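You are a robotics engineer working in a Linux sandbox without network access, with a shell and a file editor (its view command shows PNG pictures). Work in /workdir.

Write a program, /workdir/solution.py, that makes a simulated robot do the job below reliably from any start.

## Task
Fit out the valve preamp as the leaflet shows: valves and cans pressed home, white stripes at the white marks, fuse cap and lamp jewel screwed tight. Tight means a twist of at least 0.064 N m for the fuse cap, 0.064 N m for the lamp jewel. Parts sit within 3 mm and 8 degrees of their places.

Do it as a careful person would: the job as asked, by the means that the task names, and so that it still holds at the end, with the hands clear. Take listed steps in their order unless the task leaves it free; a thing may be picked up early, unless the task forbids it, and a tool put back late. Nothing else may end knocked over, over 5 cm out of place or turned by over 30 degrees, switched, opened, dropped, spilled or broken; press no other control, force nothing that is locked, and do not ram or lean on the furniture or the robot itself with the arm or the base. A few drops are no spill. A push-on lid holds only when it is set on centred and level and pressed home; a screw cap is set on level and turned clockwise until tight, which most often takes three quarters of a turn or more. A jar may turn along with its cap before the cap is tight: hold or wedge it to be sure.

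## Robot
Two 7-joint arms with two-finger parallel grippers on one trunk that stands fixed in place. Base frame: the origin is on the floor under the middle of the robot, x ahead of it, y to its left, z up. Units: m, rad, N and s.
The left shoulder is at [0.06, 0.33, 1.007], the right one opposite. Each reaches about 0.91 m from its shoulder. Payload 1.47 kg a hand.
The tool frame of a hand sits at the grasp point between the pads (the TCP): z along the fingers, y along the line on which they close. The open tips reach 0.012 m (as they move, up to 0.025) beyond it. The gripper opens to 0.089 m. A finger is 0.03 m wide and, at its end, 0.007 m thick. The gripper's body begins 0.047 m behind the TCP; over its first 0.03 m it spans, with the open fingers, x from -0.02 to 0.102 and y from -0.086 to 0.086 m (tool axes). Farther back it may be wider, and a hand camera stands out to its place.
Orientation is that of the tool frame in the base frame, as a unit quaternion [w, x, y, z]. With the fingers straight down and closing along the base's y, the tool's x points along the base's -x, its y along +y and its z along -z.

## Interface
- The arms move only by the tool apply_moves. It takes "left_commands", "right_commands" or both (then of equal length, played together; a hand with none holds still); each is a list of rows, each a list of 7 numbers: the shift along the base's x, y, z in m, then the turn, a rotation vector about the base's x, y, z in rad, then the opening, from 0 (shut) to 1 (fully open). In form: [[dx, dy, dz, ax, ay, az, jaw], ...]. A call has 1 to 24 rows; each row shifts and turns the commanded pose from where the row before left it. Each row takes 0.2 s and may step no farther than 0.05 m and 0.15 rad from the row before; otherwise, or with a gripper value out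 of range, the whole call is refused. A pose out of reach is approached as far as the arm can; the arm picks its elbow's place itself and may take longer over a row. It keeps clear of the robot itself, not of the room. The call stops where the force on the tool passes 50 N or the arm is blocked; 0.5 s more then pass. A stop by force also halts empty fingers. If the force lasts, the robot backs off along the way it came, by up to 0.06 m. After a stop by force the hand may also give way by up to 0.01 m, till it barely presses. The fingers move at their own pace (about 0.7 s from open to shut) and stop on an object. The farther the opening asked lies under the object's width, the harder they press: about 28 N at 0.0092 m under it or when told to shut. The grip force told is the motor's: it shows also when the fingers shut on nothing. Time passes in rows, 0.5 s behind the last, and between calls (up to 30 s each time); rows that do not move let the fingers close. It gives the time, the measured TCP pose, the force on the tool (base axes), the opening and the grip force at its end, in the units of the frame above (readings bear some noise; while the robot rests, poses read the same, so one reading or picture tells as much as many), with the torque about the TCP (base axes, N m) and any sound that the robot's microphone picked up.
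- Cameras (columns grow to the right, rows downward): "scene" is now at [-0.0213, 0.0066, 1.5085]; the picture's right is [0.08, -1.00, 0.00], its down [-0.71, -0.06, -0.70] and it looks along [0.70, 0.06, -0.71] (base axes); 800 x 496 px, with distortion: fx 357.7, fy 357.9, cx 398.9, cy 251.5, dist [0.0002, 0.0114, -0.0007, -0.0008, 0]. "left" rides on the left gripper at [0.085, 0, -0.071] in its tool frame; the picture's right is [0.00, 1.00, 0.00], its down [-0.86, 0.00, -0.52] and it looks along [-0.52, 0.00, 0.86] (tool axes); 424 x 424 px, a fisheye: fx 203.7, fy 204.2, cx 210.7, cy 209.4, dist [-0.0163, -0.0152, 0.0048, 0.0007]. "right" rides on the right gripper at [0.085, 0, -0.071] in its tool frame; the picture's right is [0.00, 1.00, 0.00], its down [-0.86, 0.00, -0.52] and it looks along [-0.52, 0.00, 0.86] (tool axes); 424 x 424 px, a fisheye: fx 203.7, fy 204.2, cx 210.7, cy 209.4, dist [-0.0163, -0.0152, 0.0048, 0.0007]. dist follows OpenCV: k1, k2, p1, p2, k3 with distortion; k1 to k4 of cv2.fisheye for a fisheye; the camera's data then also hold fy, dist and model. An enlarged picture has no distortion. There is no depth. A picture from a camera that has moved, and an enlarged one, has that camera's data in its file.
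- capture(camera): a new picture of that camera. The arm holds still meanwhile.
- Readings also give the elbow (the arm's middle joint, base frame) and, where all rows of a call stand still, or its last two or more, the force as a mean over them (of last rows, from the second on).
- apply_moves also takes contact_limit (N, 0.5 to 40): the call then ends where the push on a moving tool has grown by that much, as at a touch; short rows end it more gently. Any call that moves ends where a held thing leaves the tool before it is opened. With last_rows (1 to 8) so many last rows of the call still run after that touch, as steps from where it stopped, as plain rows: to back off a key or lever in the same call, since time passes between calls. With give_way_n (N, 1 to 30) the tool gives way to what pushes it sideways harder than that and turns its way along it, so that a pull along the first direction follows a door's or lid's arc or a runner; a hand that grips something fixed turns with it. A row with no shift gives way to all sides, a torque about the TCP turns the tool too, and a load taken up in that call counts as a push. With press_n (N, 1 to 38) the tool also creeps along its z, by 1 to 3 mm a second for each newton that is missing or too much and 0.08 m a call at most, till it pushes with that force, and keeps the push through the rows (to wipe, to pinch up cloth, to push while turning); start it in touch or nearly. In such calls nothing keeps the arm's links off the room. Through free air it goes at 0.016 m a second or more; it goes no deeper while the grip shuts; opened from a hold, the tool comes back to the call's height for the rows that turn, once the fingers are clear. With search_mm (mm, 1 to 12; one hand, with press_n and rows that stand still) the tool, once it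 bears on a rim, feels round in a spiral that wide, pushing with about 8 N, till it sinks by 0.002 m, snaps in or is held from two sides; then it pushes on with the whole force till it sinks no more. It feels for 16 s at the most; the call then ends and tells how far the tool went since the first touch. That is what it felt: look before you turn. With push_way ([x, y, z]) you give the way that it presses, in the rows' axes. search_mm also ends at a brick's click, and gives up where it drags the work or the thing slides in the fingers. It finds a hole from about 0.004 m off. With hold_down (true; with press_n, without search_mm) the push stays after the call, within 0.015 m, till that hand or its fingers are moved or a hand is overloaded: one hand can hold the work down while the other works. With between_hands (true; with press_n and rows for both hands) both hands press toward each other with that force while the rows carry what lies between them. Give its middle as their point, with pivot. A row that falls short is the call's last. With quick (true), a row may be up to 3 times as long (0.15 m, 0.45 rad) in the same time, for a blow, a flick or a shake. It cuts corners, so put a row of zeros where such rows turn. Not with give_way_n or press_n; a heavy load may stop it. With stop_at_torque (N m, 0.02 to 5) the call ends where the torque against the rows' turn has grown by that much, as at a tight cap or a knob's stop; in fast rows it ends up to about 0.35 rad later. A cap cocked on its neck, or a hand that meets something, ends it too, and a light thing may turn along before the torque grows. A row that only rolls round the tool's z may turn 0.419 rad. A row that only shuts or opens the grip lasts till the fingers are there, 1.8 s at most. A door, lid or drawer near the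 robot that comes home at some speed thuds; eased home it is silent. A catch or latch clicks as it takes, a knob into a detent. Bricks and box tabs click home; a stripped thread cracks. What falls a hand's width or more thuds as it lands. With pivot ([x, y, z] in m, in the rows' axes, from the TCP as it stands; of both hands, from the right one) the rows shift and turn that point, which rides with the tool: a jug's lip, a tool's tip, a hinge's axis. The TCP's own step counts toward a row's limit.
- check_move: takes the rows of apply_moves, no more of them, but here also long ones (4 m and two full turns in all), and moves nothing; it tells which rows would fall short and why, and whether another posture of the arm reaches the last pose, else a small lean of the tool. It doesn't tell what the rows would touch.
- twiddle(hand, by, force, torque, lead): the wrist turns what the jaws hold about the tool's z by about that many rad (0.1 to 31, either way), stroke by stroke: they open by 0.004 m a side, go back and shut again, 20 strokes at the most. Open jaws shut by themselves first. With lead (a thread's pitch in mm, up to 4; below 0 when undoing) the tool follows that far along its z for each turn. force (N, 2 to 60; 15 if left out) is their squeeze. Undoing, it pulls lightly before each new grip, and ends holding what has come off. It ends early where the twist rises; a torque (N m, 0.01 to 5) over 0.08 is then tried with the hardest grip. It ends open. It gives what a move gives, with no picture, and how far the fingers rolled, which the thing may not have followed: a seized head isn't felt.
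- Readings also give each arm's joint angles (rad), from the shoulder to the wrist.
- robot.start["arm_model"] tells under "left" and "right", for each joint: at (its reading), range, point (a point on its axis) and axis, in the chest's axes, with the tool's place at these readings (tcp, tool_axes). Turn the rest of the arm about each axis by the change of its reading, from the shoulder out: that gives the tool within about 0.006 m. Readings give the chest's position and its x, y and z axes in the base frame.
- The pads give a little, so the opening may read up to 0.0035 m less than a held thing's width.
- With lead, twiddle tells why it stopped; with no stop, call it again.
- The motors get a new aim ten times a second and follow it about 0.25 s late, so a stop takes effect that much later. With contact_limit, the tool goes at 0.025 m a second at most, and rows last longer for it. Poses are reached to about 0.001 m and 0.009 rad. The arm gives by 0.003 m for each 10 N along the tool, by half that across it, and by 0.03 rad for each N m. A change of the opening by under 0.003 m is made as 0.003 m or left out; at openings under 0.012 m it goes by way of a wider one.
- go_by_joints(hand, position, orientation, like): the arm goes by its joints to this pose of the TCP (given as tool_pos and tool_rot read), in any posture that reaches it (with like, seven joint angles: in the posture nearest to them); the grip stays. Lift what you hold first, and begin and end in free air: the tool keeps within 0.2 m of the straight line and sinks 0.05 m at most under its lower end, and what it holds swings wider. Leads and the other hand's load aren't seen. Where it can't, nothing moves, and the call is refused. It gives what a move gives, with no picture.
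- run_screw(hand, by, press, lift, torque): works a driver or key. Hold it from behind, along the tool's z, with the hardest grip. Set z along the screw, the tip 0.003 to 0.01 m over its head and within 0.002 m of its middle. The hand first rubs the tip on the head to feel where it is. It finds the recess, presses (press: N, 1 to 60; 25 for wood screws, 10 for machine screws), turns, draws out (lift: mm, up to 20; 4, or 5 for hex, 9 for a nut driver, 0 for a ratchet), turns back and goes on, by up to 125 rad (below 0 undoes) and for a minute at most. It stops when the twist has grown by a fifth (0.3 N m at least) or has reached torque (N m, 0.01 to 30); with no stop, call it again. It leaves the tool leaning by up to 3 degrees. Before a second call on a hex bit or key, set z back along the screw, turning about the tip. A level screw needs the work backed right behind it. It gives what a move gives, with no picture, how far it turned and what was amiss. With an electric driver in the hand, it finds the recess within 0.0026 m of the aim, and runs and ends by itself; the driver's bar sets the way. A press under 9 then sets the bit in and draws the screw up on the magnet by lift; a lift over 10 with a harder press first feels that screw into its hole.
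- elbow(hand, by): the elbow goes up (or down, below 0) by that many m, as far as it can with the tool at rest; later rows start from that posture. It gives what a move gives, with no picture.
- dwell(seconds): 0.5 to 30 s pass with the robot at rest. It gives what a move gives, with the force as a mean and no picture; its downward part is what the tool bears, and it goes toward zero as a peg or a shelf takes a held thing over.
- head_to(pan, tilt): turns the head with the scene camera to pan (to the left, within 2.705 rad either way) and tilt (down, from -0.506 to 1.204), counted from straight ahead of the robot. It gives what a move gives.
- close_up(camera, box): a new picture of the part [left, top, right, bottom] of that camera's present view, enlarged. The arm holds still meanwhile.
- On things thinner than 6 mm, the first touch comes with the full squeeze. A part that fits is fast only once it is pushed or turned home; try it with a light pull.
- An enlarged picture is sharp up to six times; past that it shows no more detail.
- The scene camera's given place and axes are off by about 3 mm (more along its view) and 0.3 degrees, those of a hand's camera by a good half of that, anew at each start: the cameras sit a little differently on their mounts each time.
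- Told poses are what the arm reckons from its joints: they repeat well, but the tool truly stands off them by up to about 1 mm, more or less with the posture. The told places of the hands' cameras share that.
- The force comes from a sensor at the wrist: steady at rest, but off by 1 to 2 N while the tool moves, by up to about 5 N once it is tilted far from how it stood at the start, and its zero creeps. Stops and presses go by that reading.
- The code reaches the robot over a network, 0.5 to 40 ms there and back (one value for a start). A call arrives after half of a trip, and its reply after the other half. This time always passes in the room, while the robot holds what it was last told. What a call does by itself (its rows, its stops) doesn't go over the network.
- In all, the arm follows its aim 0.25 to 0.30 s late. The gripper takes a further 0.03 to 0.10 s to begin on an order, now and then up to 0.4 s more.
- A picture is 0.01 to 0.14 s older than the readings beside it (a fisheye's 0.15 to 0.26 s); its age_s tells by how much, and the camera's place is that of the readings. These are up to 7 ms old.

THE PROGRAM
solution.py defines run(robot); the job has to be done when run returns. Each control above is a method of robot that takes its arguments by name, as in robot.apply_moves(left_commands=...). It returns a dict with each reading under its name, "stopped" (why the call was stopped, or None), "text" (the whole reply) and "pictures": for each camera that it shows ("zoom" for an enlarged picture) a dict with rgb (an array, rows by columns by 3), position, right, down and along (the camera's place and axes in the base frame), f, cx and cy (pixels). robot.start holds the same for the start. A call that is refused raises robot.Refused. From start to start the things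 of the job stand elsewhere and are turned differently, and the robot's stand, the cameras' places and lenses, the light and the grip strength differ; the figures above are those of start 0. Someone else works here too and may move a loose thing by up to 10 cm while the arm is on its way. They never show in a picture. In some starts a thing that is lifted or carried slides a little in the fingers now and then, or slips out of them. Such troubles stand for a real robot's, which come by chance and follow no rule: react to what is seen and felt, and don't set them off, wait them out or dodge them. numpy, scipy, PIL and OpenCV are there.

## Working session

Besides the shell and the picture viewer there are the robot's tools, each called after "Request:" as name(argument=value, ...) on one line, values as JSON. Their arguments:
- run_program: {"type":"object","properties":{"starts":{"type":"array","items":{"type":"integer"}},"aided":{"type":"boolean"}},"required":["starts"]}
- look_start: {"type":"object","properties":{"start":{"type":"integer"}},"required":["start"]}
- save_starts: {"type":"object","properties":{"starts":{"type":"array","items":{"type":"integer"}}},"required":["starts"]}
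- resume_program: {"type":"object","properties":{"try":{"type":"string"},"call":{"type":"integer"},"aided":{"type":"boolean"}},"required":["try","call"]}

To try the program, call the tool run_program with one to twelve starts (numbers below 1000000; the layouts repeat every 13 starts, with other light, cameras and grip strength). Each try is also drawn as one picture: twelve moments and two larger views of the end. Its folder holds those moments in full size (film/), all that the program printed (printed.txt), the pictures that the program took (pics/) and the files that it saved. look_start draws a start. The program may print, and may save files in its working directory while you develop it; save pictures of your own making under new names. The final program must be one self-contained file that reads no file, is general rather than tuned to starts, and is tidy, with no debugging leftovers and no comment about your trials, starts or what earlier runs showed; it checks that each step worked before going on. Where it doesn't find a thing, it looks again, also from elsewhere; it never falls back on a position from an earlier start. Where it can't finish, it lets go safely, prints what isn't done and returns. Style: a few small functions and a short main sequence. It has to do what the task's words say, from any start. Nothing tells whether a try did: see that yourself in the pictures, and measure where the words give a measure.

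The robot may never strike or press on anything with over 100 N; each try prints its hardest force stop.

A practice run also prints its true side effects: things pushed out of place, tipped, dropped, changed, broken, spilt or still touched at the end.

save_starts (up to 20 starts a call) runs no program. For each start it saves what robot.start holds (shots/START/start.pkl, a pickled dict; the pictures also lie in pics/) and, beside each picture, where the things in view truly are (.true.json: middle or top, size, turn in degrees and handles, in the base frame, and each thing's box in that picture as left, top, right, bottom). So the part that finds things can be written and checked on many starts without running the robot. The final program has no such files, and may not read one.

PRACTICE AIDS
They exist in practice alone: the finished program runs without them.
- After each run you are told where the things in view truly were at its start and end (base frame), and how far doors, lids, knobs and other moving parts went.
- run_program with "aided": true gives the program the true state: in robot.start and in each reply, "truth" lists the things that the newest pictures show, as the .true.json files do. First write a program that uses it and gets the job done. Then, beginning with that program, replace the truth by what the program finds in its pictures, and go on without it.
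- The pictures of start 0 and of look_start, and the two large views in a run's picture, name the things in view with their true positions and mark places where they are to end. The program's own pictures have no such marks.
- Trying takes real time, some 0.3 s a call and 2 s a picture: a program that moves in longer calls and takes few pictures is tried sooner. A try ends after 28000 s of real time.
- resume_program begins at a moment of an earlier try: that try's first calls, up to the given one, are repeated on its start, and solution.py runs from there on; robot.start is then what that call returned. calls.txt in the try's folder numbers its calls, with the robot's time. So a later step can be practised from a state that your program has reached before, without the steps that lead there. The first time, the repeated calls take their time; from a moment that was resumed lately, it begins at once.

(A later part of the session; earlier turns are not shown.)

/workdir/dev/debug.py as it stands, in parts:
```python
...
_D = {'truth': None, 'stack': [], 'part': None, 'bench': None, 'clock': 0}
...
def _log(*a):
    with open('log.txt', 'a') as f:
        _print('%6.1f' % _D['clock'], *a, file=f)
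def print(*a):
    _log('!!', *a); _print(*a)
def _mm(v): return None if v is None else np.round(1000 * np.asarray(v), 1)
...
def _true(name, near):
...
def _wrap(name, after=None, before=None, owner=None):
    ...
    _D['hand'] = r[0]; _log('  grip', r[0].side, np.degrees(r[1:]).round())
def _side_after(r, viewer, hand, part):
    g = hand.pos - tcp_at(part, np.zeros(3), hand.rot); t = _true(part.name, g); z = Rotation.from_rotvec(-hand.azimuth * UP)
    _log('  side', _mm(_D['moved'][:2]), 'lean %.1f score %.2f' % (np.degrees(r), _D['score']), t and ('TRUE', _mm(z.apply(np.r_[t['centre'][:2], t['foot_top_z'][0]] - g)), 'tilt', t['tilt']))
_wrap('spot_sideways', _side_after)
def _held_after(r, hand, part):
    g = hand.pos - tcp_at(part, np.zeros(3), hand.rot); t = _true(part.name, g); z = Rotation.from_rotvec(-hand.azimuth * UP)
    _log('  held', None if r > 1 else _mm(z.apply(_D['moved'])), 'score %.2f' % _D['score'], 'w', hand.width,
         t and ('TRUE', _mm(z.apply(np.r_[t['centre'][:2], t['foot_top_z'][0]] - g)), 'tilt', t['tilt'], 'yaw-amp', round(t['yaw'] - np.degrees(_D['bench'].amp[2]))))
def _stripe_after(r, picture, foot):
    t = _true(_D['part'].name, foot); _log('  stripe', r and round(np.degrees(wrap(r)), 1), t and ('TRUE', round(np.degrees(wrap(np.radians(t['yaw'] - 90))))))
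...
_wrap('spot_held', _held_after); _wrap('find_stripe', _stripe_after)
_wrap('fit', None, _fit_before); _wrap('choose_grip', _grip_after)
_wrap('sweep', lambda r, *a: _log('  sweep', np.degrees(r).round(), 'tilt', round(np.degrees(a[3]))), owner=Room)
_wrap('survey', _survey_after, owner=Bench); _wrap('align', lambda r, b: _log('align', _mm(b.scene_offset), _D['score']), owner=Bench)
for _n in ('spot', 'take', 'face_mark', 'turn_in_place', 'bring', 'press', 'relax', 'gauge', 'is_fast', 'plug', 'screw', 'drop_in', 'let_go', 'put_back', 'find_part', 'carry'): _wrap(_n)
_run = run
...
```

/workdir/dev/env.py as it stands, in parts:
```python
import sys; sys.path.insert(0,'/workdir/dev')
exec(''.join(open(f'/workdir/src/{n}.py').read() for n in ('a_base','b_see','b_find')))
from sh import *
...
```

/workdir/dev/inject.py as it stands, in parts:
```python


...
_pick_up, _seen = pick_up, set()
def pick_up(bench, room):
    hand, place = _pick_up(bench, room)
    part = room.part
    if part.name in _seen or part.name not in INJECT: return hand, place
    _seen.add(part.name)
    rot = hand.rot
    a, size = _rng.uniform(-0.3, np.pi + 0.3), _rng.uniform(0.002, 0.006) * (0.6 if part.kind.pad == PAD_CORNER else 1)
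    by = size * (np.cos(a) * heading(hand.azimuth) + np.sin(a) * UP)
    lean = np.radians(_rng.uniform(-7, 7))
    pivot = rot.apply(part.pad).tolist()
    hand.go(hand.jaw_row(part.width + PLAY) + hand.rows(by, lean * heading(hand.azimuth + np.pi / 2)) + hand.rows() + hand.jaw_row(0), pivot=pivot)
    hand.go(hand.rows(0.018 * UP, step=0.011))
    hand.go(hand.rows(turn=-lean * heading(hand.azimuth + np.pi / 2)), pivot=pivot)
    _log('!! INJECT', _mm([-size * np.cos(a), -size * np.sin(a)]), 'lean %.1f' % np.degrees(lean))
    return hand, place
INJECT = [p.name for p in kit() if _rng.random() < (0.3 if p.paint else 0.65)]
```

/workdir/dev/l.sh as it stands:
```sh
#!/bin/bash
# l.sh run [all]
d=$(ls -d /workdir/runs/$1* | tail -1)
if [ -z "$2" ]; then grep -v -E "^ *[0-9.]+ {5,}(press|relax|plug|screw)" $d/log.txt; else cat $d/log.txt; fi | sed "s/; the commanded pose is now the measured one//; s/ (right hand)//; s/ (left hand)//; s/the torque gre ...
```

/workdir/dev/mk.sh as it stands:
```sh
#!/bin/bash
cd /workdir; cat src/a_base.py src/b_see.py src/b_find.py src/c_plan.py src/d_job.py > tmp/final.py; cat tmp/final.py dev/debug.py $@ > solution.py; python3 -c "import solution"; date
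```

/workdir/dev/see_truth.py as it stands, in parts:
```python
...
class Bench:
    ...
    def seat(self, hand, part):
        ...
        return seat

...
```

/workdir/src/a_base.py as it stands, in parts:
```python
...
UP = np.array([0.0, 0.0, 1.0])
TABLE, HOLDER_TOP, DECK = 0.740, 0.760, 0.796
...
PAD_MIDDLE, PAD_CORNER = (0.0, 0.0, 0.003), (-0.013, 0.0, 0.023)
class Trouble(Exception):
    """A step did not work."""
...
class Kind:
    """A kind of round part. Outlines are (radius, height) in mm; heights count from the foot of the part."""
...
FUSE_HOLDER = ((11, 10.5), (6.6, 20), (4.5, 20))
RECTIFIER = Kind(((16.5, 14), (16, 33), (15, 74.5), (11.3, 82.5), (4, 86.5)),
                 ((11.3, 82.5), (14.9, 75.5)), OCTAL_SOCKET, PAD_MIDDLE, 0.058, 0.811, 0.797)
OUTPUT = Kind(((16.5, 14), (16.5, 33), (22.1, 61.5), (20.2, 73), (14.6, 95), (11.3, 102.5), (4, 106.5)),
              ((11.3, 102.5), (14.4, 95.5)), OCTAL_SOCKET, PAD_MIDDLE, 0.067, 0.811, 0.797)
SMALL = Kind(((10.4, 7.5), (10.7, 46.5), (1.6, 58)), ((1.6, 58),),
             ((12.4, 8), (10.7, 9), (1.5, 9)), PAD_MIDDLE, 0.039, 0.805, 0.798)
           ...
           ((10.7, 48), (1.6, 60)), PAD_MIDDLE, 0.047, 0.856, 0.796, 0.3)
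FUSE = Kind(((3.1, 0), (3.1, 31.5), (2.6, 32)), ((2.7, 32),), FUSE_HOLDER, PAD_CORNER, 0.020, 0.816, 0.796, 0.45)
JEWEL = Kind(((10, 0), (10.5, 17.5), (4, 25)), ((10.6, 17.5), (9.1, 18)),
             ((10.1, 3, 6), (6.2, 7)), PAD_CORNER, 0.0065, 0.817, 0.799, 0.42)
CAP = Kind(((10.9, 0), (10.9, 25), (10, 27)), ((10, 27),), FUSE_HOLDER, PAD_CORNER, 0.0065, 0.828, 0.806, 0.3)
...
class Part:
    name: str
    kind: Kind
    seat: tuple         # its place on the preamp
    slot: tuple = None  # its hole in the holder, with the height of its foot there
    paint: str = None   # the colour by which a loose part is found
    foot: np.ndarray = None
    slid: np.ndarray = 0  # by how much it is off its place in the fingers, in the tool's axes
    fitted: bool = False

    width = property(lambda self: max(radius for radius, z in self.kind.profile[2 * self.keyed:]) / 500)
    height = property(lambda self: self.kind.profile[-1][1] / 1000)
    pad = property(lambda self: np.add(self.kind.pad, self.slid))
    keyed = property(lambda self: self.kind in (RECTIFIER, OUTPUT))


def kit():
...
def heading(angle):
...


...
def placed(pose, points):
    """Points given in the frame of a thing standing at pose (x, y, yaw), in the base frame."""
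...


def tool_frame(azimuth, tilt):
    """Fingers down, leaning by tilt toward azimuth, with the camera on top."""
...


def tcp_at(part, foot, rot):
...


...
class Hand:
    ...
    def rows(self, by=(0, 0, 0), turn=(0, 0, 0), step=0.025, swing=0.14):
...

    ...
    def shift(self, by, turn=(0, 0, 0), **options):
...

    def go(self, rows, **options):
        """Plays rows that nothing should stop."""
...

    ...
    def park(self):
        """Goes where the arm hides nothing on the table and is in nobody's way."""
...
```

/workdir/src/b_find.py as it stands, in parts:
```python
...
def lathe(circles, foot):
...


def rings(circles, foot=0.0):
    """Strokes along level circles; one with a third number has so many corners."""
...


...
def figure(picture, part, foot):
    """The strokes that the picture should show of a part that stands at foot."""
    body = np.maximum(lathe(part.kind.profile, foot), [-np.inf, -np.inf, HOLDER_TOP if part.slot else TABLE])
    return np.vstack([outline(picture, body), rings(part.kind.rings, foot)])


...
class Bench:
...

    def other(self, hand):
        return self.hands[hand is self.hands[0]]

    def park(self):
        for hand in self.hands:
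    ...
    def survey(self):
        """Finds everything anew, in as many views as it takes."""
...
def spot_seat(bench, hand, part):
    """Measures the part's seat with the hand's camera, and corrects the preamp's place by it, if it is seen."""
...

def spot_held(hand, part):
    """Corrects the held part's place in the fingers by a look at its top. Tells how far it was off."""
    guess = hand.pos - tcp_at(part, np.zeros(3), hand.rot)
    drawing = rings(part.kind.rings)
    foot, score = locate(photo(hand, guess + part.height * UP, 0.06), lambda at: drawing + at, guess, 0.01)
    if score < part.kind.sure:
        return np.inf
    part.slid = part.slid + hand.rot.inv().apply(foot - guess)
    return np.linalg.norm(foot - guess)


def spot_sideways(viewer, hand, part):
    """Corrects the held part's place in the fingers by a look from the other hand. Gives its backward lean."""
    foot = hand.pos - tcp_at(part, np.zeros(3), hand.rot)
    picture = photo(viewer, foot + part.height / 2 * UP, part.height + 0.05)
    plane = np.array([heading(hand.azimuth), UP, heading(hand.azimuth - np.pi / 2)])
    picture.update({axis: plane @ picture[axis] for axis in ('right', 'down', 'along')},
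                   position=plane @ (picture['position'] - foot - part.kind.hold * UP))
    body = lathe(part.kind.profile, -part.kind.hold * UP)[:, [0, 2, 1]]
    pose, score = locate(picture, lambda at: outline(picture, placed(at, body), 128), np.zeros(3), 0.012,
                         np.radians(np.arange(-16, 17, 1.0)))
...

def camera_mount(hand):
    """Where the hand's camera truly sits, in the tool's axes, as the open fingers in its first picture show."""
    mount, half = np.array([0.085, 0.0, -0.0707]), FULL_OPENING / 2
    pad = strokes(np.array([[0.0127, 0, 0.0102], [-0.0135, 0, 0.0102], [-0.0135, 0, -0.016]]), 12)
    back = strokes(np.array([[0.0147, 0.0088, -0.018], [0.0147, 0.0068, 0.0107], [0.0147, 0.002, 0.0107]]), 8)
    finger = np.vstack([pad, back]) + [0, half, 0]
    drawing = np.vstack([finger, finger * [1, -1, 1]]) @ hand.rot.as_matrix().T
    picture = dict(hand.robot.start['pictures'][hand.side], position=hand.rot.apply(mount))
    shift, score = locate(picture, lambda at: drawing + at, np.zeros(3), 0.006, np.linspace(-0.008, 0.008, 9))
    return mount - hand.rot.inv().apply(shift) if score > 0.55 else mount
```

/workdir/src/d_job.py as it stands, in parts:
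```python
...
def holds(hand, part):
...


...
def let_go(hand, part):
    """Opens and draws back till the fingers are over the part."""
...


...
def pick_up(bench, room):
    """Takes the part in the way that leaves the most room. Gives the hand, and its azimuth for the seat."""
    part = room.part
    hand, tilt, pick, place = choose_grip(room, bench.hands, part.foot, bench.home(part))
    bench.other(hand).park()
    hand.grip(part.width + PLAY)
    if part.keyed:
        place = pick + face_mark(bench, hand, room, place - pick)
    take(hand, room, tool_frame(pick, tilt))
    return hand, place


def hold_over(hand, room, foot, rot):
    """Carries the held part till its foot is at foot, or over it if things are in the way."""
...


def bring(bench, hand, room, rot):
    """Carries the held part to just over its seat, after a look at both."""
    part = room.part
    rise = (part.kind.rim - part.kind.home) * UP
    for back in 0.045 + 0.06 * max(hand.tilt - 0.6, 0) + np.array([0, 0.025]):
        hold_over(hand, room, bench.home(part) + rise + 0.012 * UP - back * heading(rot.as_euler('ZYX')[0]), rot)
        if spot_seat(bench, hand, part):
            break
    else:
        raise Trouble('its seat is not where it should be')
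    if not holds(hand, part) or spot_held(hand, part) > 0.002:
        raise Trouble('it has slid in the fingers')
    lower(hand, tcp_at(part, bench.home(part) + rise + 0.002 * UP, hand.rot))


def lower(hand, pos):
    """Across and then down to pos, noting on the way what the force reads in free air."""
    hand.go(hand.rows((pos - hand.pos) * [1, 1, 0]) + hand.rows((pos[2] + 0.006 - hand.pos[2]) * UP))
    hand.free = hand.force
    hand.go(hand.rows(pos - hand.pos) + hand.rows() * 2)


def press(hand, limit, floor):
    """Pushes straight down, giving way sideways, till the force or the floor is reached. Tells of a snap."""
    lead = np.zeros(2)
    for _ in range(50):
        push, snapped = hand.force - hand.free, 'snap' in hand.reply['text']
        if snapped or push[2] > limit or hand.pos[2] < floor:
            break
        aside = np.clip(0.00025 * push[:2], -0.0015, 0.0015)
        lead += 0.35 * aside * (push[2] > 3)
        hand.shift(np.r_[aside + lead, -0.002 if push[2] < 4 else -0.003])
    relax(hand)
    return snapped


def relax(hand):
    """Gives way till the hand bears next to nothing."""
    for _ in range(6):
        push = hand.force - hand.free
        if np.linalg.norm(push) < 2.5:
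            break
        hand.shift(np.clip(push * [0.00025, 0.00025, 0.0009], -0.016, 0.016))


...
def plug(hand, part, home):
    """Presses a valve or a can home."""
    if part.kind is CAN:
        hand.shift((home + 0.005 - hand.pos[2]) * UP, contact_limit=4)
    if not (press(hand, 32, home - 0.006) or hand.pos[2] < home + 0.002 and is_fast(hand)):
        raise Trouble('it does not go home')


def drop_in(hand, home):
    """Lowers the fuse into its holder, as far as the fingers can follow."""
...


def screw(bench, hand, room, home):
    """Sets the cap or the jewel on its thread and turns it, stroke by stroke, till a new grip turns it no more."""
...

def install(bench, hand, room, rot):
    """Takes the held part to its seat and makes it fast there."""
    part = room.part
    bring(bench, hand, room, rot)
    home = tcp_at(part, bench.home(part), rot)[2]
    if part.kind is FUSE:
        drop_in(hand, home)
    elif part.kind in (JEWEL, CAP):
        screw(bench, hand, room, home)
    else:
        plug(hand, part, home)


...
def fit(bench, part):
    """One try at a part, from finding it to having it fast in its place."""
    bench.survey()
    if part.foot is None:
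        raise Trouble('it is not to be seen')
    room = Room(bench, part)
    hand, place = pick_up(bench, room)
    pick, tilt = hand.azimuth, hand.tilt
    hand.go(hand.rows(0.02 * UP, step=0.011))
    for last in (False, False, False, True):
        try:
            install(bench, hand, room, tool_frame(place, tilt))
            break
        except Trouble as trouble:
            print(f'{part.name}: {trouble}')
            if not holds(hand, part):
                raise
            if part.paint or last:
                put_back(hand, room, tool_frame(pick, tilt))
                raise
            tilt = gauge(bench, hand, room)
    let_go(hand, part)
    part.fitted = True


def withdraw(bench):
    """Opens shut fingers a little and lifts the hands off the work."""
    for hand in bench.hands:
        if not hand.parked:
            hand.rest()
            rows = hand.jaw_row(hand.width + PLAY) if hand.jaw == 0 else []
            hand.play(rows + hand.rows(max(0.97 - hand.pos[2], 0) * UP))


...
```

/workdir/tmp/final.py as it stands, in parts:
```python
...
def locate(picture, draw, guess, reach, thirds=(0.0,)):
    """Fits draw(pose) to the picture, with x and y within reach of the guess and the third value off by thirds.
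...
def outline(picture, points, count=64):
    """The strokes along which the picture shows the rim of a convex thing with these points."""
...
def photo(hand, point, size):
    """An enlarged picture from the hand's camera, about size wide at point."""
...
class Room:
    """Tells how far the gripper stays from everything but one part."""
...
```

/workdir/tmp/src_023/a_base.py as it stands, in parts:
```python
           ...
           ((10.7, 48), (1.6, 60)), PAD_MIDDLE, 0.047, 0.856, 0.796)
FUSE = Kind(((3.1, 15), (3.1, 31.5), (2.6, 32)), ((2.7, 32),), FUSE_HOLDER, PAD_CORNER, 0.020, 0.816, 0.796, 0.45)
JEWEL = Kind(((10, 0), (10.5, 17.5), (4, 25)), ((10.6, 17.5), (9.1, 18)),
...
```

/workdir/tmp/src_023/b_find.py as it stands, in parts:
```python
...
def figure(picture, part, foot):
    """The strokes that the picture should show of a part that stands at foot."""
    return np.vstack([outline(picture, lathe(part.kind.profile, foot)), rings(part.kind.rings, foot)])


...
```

View /workdir/tmp/m.png

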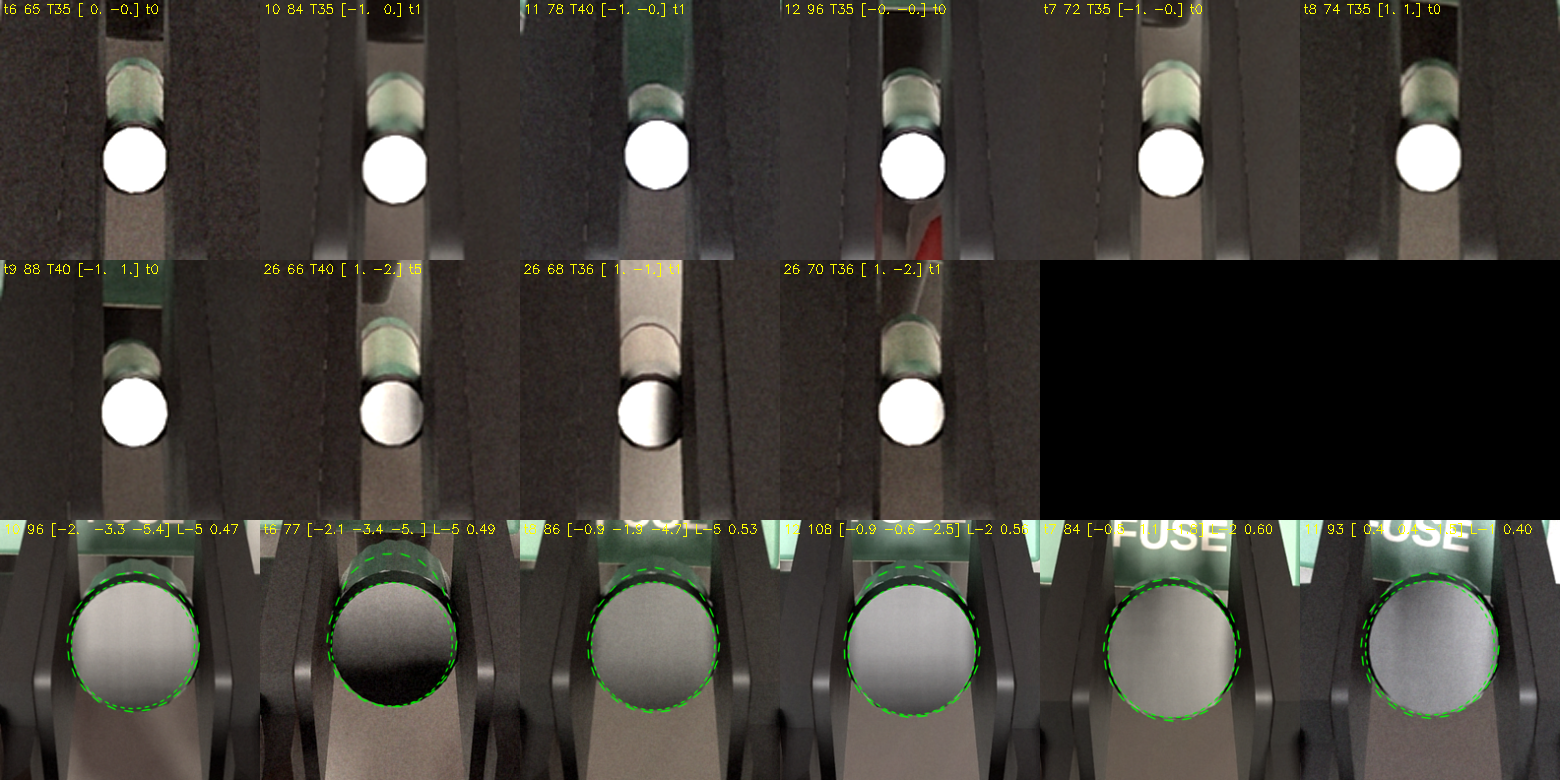

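```bash
cd /workdir; python3 - <<'E'
def sub(f,a,b,n=1):
    s=open(f).read(); assert s.count(a)==1,(f,a,s.count(a)); open(f,'w').write(s.replace(a,b))
def cut(f,a,b,new):
    s=open(f).read(); i=s.index(a); j=s.index(b,i); open(f,'w').write(s[:i]+new+s[j:])
A,B,F,C,D=[f'src/{n}.py' for n in('a_base','b_see','b_find','c_plan','d_job')]
sub(A,"FUSE = Kind(((3.1, 0),","FUSE = Kind(((3.1, 15),")
sub(F,"""    body = np.maximum(lathe(part.kind.profile, foot), [-np.inf, -np.inf, HOLDER_TOP if part.slot else TABLE])
    return np.vstack([outline(picture, body), rings(part.kind.rings, foot)])""","""    return np.vstack([outline(picture, lathe(part.kind.profile, foot)), rings(part.kind.rings, foot)])""")
sub(A,"""RECTIFIER = Kind(""","""SMALL_ARCS = ((10.6, 9), (9.3, 18.5), (10.6, 43))  # circles on a small valve, of which only the near side shows
RECTIFIER = Kind(""")
cut(F,'def spot_held','def camera_mount','''def spot_held(hand, part):
    """How the held part has slid in the fingers: its shift ahead and up, and its backward lean; or None."""
    grip, foot = hand.pos + hand.rot.apply(part.pad), -part.kind.hold * UP
    picture, top = photo(hand, grip + foot + part.height * UP, 0.05), rings(part.kind.rings, foot)
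    if part.kind.pad == PAD_CORNER:
        at, score = locate(picture, lambda at: top + at, grip, 0.01)
        return ((at - grip) @ heading(hand.azimuth), 0, 0) if score > part.kind.sure else None
    if part.kind is SMALL:
        arcs = rings(SMALL_ARCS, foot)
        top = np.vstack([top, arcs[arcs[:, 0, 0] > 0.0025]])
    plane = np.array([heading(hand.azimuth), UP, heading(hand.azimuth - np.pi / 2)])
    picture.update({axis: plane @ picture[axis] for axis in ('right', 'down', 'along')},
                   position=plane @ (picture['position'] - grip))
    body, top = lathe(part.kind.profile, foot)[:, [0, 2, 1]], top[..., [0, 2, 1]]
    pose, score = locate(picture, lambda at: np.vstack([outline(picture, placed(at, body), 48), placed(at, top)]),
                         np.zeros(3), 0.012, np.radians(np.linspace(-16, 16, 25)))
    return pose if score > part.kind.sure else None


''')
cut(D,'def bring','def lower','''def straighten(hand, part):
    """Makes up for a slide of the held part in the fingers. Tells whether it had slid."""
    seen = spot_held(hand, part)
    if seen is None:
        return True
    ahead, up, lean = seen
    if abs(ahead - lean * (part.height - part.kind.hold)) < 0.0015 and abs(up) < 0.004 and abs(lean) < 0.045:
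        return False
    part.slid = part.slid + hand.rot.inv().apply(ahead * heading(hand.azimuth) + up * UP)
    hand.go(hand.rows(turn=lean * heading(hand.azimuth + np.pi / 2)))
    return True


def bring(bench, hand, room, azimuth, nudge):
    """Carries the held part to just over its seat, and ahead of that by nudge, after a look at both."""
    part, rot = room.part, tool_frame(azimuth, hand.tilt)
    rise = (part.kind.rim - part.kind.home) * UP
    for back in 0.045 + 0.06 * max(hand.tilt - 0.6, 0) + np.array([0, 0.025]):
        hold_over(hand, room, bench.home(part) + rise + 0.012 * UP - back * heading(azimuth), rot)
        if spot_seat(bench, hand, part):
            break
    else:
        raise Trouble('its seat is not where it should be')
    if not holds(hand, part) or straighten(hand, part) and part.threaded:
        raise Trouble('it has slid in the fingers')
    lower(hand, tcp_at(part, bench.home(part) + rise + 0.002 * UP + nudge * heading(azimuth), hand.rot))


''')
cut(D,'def press','def relax','''def press(hand, limit, floor, deep=np.inf):
    """Pushes straight down, giving way sideways, till the force or the floor is reached. Tells of a snap.

    Higher up than deep, it gives up early on a part that does not sink under the push.
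    """
    lead, touch = np.zeros(2), hand.pos[2]
    for _ in range(50):
        push, z, snapped = hand.force - hand.free, hand.pos[2], 'snap' in hand.reply['text']
        touch = z if push[2] < 4 else touch
        if snapped or push[2] > (12 if z > max(deep, touch - 0.001) else limit) or z < floor:
            break
        aside = np.clip(0.00025 * push[:2], -0.0015, 0.0015)
        lead += 0.35 * aside * (push[2] > 3)
        hand.shift(np.r_[aside + lead, -0.002 if push[2] < 4 else -0.003])
    relax(hand)
    return snapped


''')
sub(D,"press(hand, 32, home - 0.006) or","press(hand, 32, home - 0.006, home + 0.004) or")
cut(D,'def install','def withdraw','''def install(bench, hand, room, azimuth, nudge):
    """Takes the held part to its seat and makes it fast there."""
    part = room.part
    bring(bench, hand, room, azimuth, nudge)
    home = tcp_at(part, bench.home(part), hand.rot)[2]
    if part.kind is FUSE:
        drop_in(hand, home)
    elif part.threaded:
        screw(bench, hand, room, home)
    else:
        plug(hand, part, home)


def put_back(hand, room, azimuth):
    """Sets the held part down where it was taken."""
    part = room.part
    hold_over(hand, room, part.foot, tool_frame(azimuth, hand.tilt))
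    straighten(hand, part)
    lower(hand, tcp_at(part, part.foot + (0.016 if part.slot else 0.008) * UP, hand.rot))
    press(hand, 5, tcp_at(part, part.foot, hand.rot)[2] - 0.006)
    let_go(hand, part)


def fit(bench, part):
    """One try at a part, from finding it to having it fast in its place."""
    bench.survey()
    if part.foot is None:
        raise Trouble('it is not to be seen')
    room = Room(bench, part)
    hand, pick, place = pick_up(bench, room)
    for nudge in (0,) if part.threaded else (0, 0.0015, -0.0015, 0.003, -0.003):
        try:
            install(bench, hand, room, place, nudge)
            part.fitted = True
            return let_go(hand, part)
        except Trouble as trouble:
            if not holds(hand, part):
                raise
            print(f'{part.name}: {trouble}')
    put_back(hand, room, pick)
    raise Trouble('it has been put back')


''')
sub(D,"Gives the hand, and its azimuth for the seat.","Gives the hand, and its azimuths here and at the seat.")
sub(D,"""    return hand, place
""","""    hand.go(hand.rows(0.02 * UP, step=0.011))
    return hand, pick, place
""")
sub(A,"""    keyed = property(lambda self: self.kind in (RECTIFIER, OUTPUT))
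""","""    keyed = property(lambda self: self.kind in (RECTIFIER, OUTPUT))
    threaded = property(lambda self: self.kind in (JEWEL, CAP))
""")
sub(F,'''    def other(self, hand):
        return self.hands[hand is self.hands[0]]

''','')
sub(D,"    bench.other(hand).park()\n","")
cut('dev/debug.py','def _side_after','def _stripe_after','''def _held_after(r, hand, part):
    g = hand.pos - tcp_at(part, np.zeros(3), hand.rot); t = _true(part.name, g); z = Rotation.from_rotvec(-hand.azimuth * UP)
    _log('  held', None if r is None else np.round(np.array(r) * [1000, 1000, 57.3], 1), 'score %.2f' % _D['score'], 'w', hand.width,
         t and ('TRUE', _mm(z.apply(t['centre'] - g - part.height / 2 * UP)), 'tilt', t['tilt'], 'yaw-amp', round(t['yaw'] - np.degrees(_D['bench'].amp[2]))))
''')
sub('dev/debug.py',"'gauge', ","")
sub('dev/debug.py',"_wrap('fit', None","_wrap('straighten', lambda r, *a: r and _log('!! straightened'))\n_wrap('fit', None")
sub('dev/inject.py',"    hand, place = _pick_up(bench, room)\n","    hand, pick, place = _pick_up(bench, room)\n")
s=open('dev/inject.py').read().replace('return hand, place','return hand, pick, place').replace("    rot = hand.rot\n","    rot = hand.rot\n    hand.go(hand.rows(tcp_at(part, part.foot, rot) - hand.pos, step=0.005))\n").replace("(0.3 if p.paint else 0.65)","(0.6 if p.paint else 0.65)"); open('dev/inject.py','w').write(s)
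E
sed -n '/^def pick_up/,/^def hold_over/p' src/d_job.py; for s in 22 23 24 25 26 27 28 29; do dev/l.sh 024_start$s | awk '/ == /{inj=0} /INJECT/{inj=1} / held /&&!inj' ; done | sed "s/array//; s/'//g" | cut -c1-120; dev/mk.sh dev/inject.py
```

```text
def pick_up(bench, room):
    """Takes the part in the way that leaves the most room. Gives the hand, and its azimuths here and at the seat."""
    part = room.part
    hand, tilt, pick, place = choose_grip(room, bench.hands, part.foot, bench.home(part))
    hand.grip(part.width + PLAY)
    if part.keyed:
        place = pick + face_mark(bench, hand, room, place - pick)
    take(hand, room, tool_frame(pick, tilt))
    hand.go(hand.rows(0.02 * UP, step=0.011))
    return hand, pick, place


def hold_over(hand, room, foot, rot):
 214.5 held [0.1 0.6 0. ] score 0.59 w 0.0435 (TRUE, ([ 0.7, -0.8, -0.9]), tilt, 1, yaw-amp, 1)
 200.4 held [-0.7 0.1 0. ] score 0.53 w 0.0432 (TRUE, ([ 0.1, -1.2, -0.2]), tilt, 0, yaw-amp, 0)
 230.3 held [-0.7 0. 0. ] score 0.60 w 0.0432 (TRUE, ([0.2, 0.9, 0.2]), tilt, 0, yaw-amp, 0)
 280.8 held [0.2 0.2 0. ] score 0.80 w 0.0208 (TRUE, ([ 0.2, -0. , 0.9]), tilt, 0, yaw-amp, -23)
 203.0 held [0.1 0.4 0. ] score 0.57 w 0.0437 (TRUE, ([ 0.9, -0.1, 0. ]), tilt, 0, yaw-amp, 0)
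 247.0 held [0.4 0.3 0. ] score 0.48 w 0.0207 (TRUE, ([ 0. , -0.1, 0.3]), tilt, 0, yaw-amp, -41)
 323.0 held [-0. 0.8 0. ] score 0.43 w 0.0207 (TRUE, ([ 0.3, -0.6, 0.2]), tilt, 1, yaw-amp, -50)
 364.2 held [-0.5 0.3 0. ] score 0.80 w 0.0293 (TRUE, ([ 0.7, -0.6, -0.8]), tilt, 1, yaw-amp, 72)
 404.0 held [-0.1 0.1 0. ] score 0.76 w 0.03 (TRUE, ([ 0.5, 0.1, -0.1]), tilt, 0, yaw-amp, 95)
 480.0 held [-0.3 0.2 0. ] score 0.68 w 0.0293 (TRUE, ([ 0. , -0.3, 0.2]), tilt, 0, yaw-amp, -24)
 605.0 held [-0.4 0. 0. ] score 0.78 w 0.0207 (TRUE, ([ 0.6, -0.5, 0.9]), tilt, 0, yaw-amp, 19)
1063.8 held [-0.3 0. 0. ] score 0.68 w 0.0215 (TRUE, ([-0.2, -0.5, -0.1]), tilt, 0, yaw-amp, -16)
 207.5 held [ 0.2 -0.1 0. ] score 0.55 w 0.0432 (TRUE, ([ 0.5, -0.1, -0.2]), tilt, 0, yaw-amp, 0)
 110.7 held [-0.6 -0.4 0. ] score 0.55 w 0.0283 (TRUE, ([-0. , 1.2, 0.7]), tilt, 0, yaw-amp, 0)
 254.4 held [ 1.9 -0.2 0. ] score 0.59 w 0.0207 (TRUE, ([-1. , 0.8, -2.9]), tilt, 0, yaw-amp, -26)
 274.9 held [ 0.2 -0.2 0. ] score 0.56 w 0.0435 (TRUE, ([-0.6, -0.1, -0.5]), tilt, 0, yaw-amp, -1)
 316.3 held [-0.5 -0. 0. ] score 0.43 w 0.0208 (TRUE, ([ 0.8, -0. , 1. ]), tilt, 0, yaw-amp, 20)
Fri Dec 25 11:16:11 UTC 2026
```

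```bash
cd /workdir; ls; ls dev src; wc -l src/*.py solution.py; cat dev/mk.sh; cat dev/inject.py; cat dev/debug.py
```

```text
dev
pics
runs
shots
solution.py
src
start0
tmp
dev:
an.py
cal.py
debug.py
ds.py
e1.py
e2.py
e3.py
e4.py
e5.py
e6.py
e7.py
e8.py
e9.py
env.py
f1.py
fp.py
g1.py
inject.py
l.sh
last.sh
lay.py
lib0.py
mk.sh
mont.py
p.sh
plan_test.py
prof.py
prof2.py
s1.py
s2.py
s3.py
s4.py
s5.py
s6.py
see_truth.py
sh.py
st1.py
tl.py
travel_test.py
view.py

src:
a_base.py
b_find.py
b_see.py
c_plan.py
d_job.py
  240 src/a_base.py
  250 src/b_find.py
   97 src/b_see.py
  103 src/c_plan.py
  268 src/d_job.py
 1082 solution.py
 2040 total
#!/bin/bash
cd /workdir; cat src/a_base.py src/b_see.py src/b_find.py src/c_plan.py src/d_job.py > tmp/final.py; cat tmp/final.py dev/debug.py $@ > solution.py; python3 -c "import solution"; date


# ======== fault injection: the fingers take the part off its planned place, unknown to the program
_rng = np.random.default_rng(int(abs(hash(str(np.random.default_rng().random())))) % 1000)
_pick_up, _seen = pick_up, set()
def pick_up(bench, room):
    hand, pick, place = _pick_up(bench, room)
    part = room.part
    if part.name in _seen or part.name not in INJECT: return hand, pick, place
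    _seen.add(part.name)
    rot = hand.rot
    hand.go(hand.rows(tcp_at(part, part.foot, rot) - hand.pos, step=0.005))
    a, size = _rng.uniform(-0.3, np.pi + 0.3), _rng.uniform(0.002, 0.006) * (0.6 if part.kind.pad == PAD_CORNER else 1)
    by = size * (np.cos(a) * heading(hand.azimuth) + np.sin(a) * UP)
    lean = np.radians(_rng.uniform(-7, 7))
    pivot = rot.apply(part.pad).tolist()
    hand.go(hand.jaw_row(part.width + PLAY) + hand.rows(by, lean * heading(hand.azimuth + np.pi / 2)) + hand.rows() + hand.jaw_row(0), pivot=pivot)
    hand.go(hand.rows(0.018 * UP, step=0.011))
    hand.go(hand.rows(turn=-lean * heading(hand.azimuth + np.pi / 2)), pivot=pivot)
    _log('!! INJECT', _mm([-size * np.cos(a), -size * np.sin(a)]), 'lean %.1f' % np.degrees(lean))
    return hand, pick, place
INJECT = [p.name for p in kit() if _rng.random() < (0.6 if p.paint else 0.65)]


# ======== development logging (not part of the final program)
import pickle as _pickle, functools as _ft, traceback as _tb
np.set_printoptions(precision=4, suppress=True, linewidth=200)
_D = {'truth': None, 'stack': [], 'part': None, 'bench': None, 'clock': 0}
_print = print
def _log(*a):
    with open('log.txt', 'a') as f:
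        _print('%6.1f' % _D['clock'], *a, file=f)
def print(*a):
    _log('!!', *a); _print(*a)
def _mm(v): return None if v is None else np.round(1000 * np.asarray(v), 1)
_TN = {'rectifier': 'rectifier valve', 'valve V1': 'small valve', 'valve V2': 'small valve', 'valve V3': 'small valve',
       'red can': 'shield can', 'blue can': 'shield can', 'yellow can': 'shield can'}
def _true(name, near):
    T = [t for t in _D['truth'] or [] if t['name'] == _TN.get(name, name)]
    return min(T, key=lambda t: np.linalg.norm(np.array(t['centre'][:2]) - near[:2])) if T else None
def _vs(part, foot):
    t = _true(part.name, foot)
    return '' if t is None else 'TRUE-is %s tilt %s yaw %s' % (_mm(np.r_[t['centre'][:2], t['foot_top_z'][0]] - foot), t['tilt'], t['yaw'])

class _Robot:
    def __init__(self, robot): self._r, self.start, self.Refused, self.n = robot, robot.start, robot.Refused, 0
    def __getattr__(self, name):
        def call(**k):
            try:
                r = getattr(self._r, name)(**k)
            except self.Refused as e:
                _log('   REFUSED', name, str(e)[:150]); raise
            self.n += 1
            _D['clock'] = r.get('clock', _D['clock'])
            if r.get('truth'): _D['truth'] = r['truth']
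            if name == 'close_up':
                _D['zoom'] = r['pictures']['zoom']
                if k['camera'] == 'scene': _keep(_D['zoom'])
            side = k.get('hand') or ('left' if 'left_commands' in k else 'right')
            if r.get('stopped'): _log('   STOP', '/'.join(_D['stack'][-2:]), r['stopped'][:70], r[side + '_tool_pos'], r[side + '_ft_force'], r[side + '_moment'], r[side + '_width'])
            for line in r['text'].split('\n'):
                if any(w in line for w in ('snap', 'thud', 'crack', 'click', 'clink', 'heard', 'sound')): _log('   SOUND', line[:120])
            if name == 'go_by_joints' and np.abs(np.array(k['like']) - r[side + '_joint angles']).max() > 0.15:
                _log('   UNLIKE', np.round(k['like'], 2), r[side + '_joint angles'])
            if name == 'apply_moves' and _D['stack'][-1:] and _D['stack'][-1] in ('press', 'relax', 'plug', 'screw', 'is_fast'):
                h = _D['hand']
                _log('      ', _D['stack'][-1], 'z %.1f' % (1000 * r[side + '_tool_pos'][2]), np.round(r[side + '_ft_force'], 1), 'Mz', r[side + '_moment'][2], 'w', r[side + '_width'],
                     'az %.0f' % np.degrees(Rotation.from_quat(np.roll(r[side + '_tool_rot'], -1)).as_euler('ZYX')[0]))
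            return r
        return call

def _keep(picture, hand=None):
    small = {k: v for k, v in picture.items() if k not in ('edges', 'hsv')}
    small['rgb'] = cv2.imencode('.png', picture['rgb'])[1]
    reply = {'truth': _D['truth']}
    if hand: reply.update(side=hand.side, pos=hand.pos, rot=hand.rot.as_quat(), width=hand.width)
    b = _D['bench']
    with open('shots.pkl', 'ab') as f:
        _pickle.dump(dict(label='/'.join([x for x in _D['stack'] if x != 'photo'][-2:]), picture=small, reply=reply, part=_D['part'] and _D['part'].name, clock=_D['clock'],
                          foot=_D['part'] and _D['part'].foot, amp=b and b.amp, offset=b and b.scene_offset), f)

def _wrap(name, after=None, before=None, owner=None):
    old = getattr(owner, name) if owner else globals()[name]
    def new(*a, **k):
        if before: before(*a, **k)
        _D['stack'].append(name)
        try:
            r = old(*a, **k)
            if after: after(r, *a, **k)
        finally:
            _D['stack'].pop()
        return r
    setattr(owner, name, new) if owner else globals().__setitem__(name, new)

def _fit_before(bench, part):
    _D['part'], _D['bench'] = part, bench; _log('==', part.name, 'call', bench.robot.n)
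def _grip_after(r, *a):
    _D['hand'] = r[0]; _log('  grip', r[0].side, np.degrees(r[1:]).round())
def _held_after(r, hand, part):
    g = hand.pos - tcp_at(part, np.zeros(3), hand.rot); t = _true(part.name, g); z = Rotation.from_rotvec(-hand.azimuth * UP)
    _log('  held', None if r is None else np.round(np.array(r) * [1000, 1000, 57.3], 1), 'score %.2f' % _D['score'], 'w', hand.width,
         t and ('TRUE', _mm(z.apply(t['centre'] - g - part.height / 2 * UP)), 'tilt', t['tilt'], 'yaw-amp', round(t['yaw'] - np.degrees(_D['bench'].amp[2]))))
def _stripe_after(r, picture, foot):
    t = _true(_D['part'].name, foot); _log('  stripe', r and round(np.degrees(wrap(r)), 1), t and ('TRUE', round(np.degrees(wrap(np.radians(t['yaw'] - 90))))))
def _survey_after(r, b):
    _log('  survey amp', b.amp, 'holder', b.holder, [(p.name.split()[0], None if p.foot is None else _mm(p.foot[:2]).round().tolist()) for p in b.parts if p.paint and not p.fitted])
_wrap('photo', lambda r, hand, *a: _keep(r, hand))
_wrap('locate', lambda r, *a: _D.update(score=r[1], moved=r[0] - a[2]))
_wrap('fit_part', lambda r, pic, part, g, reach: 'find_part' in _D['stack'] or _log('  ', _D['stack'][-3], 'fit', 'score %.2f' % _D['score'], _mm(_D['moved'][:2]), _vs(part, g if r is None else r)))
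_wrap('camera_mount', lambda r, h: _log('mount', _mm(r), _D['score']))
_wrap('spot_seat', lambda r, *a: _log('  seat score %.2f' % _D['score'], _mm(_D['moved'][:2])))
_wrap('spot_held', _held_after); _wrap('find_stripe', _stripe_after)
_wrap('straighten', lambda r, *a: r and _log('!! straightened'))
_wrap('fit', None, _fit_before); _wrap('choose_grip', _grip_after)
_wrap('sweep', lambda r, *a: _log('  sweep', np.degrees(r).round(), 'tilt', round(np.degrees(a[3]))), owner=Room)
_wrap('survey', _survey_after, owner=Bench); _wrap('align', lambda r, b: _log('align', _mm(b.scene_offset), _D['score']), owner=Bench)
for _n in ('spot', 'take', 'face_mark', 'turn_in_place', 'bring', 'press', 'relax', 'is_fast', 'plug', 'screw', 'drop_in', 'let_go', 'put_back', 'find_part', 'carry'): _wrap(_n)
_run = run
def run(robot):
    try:
        _run(_Robot(robot))
    except Exception:
        _log(_tb.format_exc()); raise
    _log('END')
```

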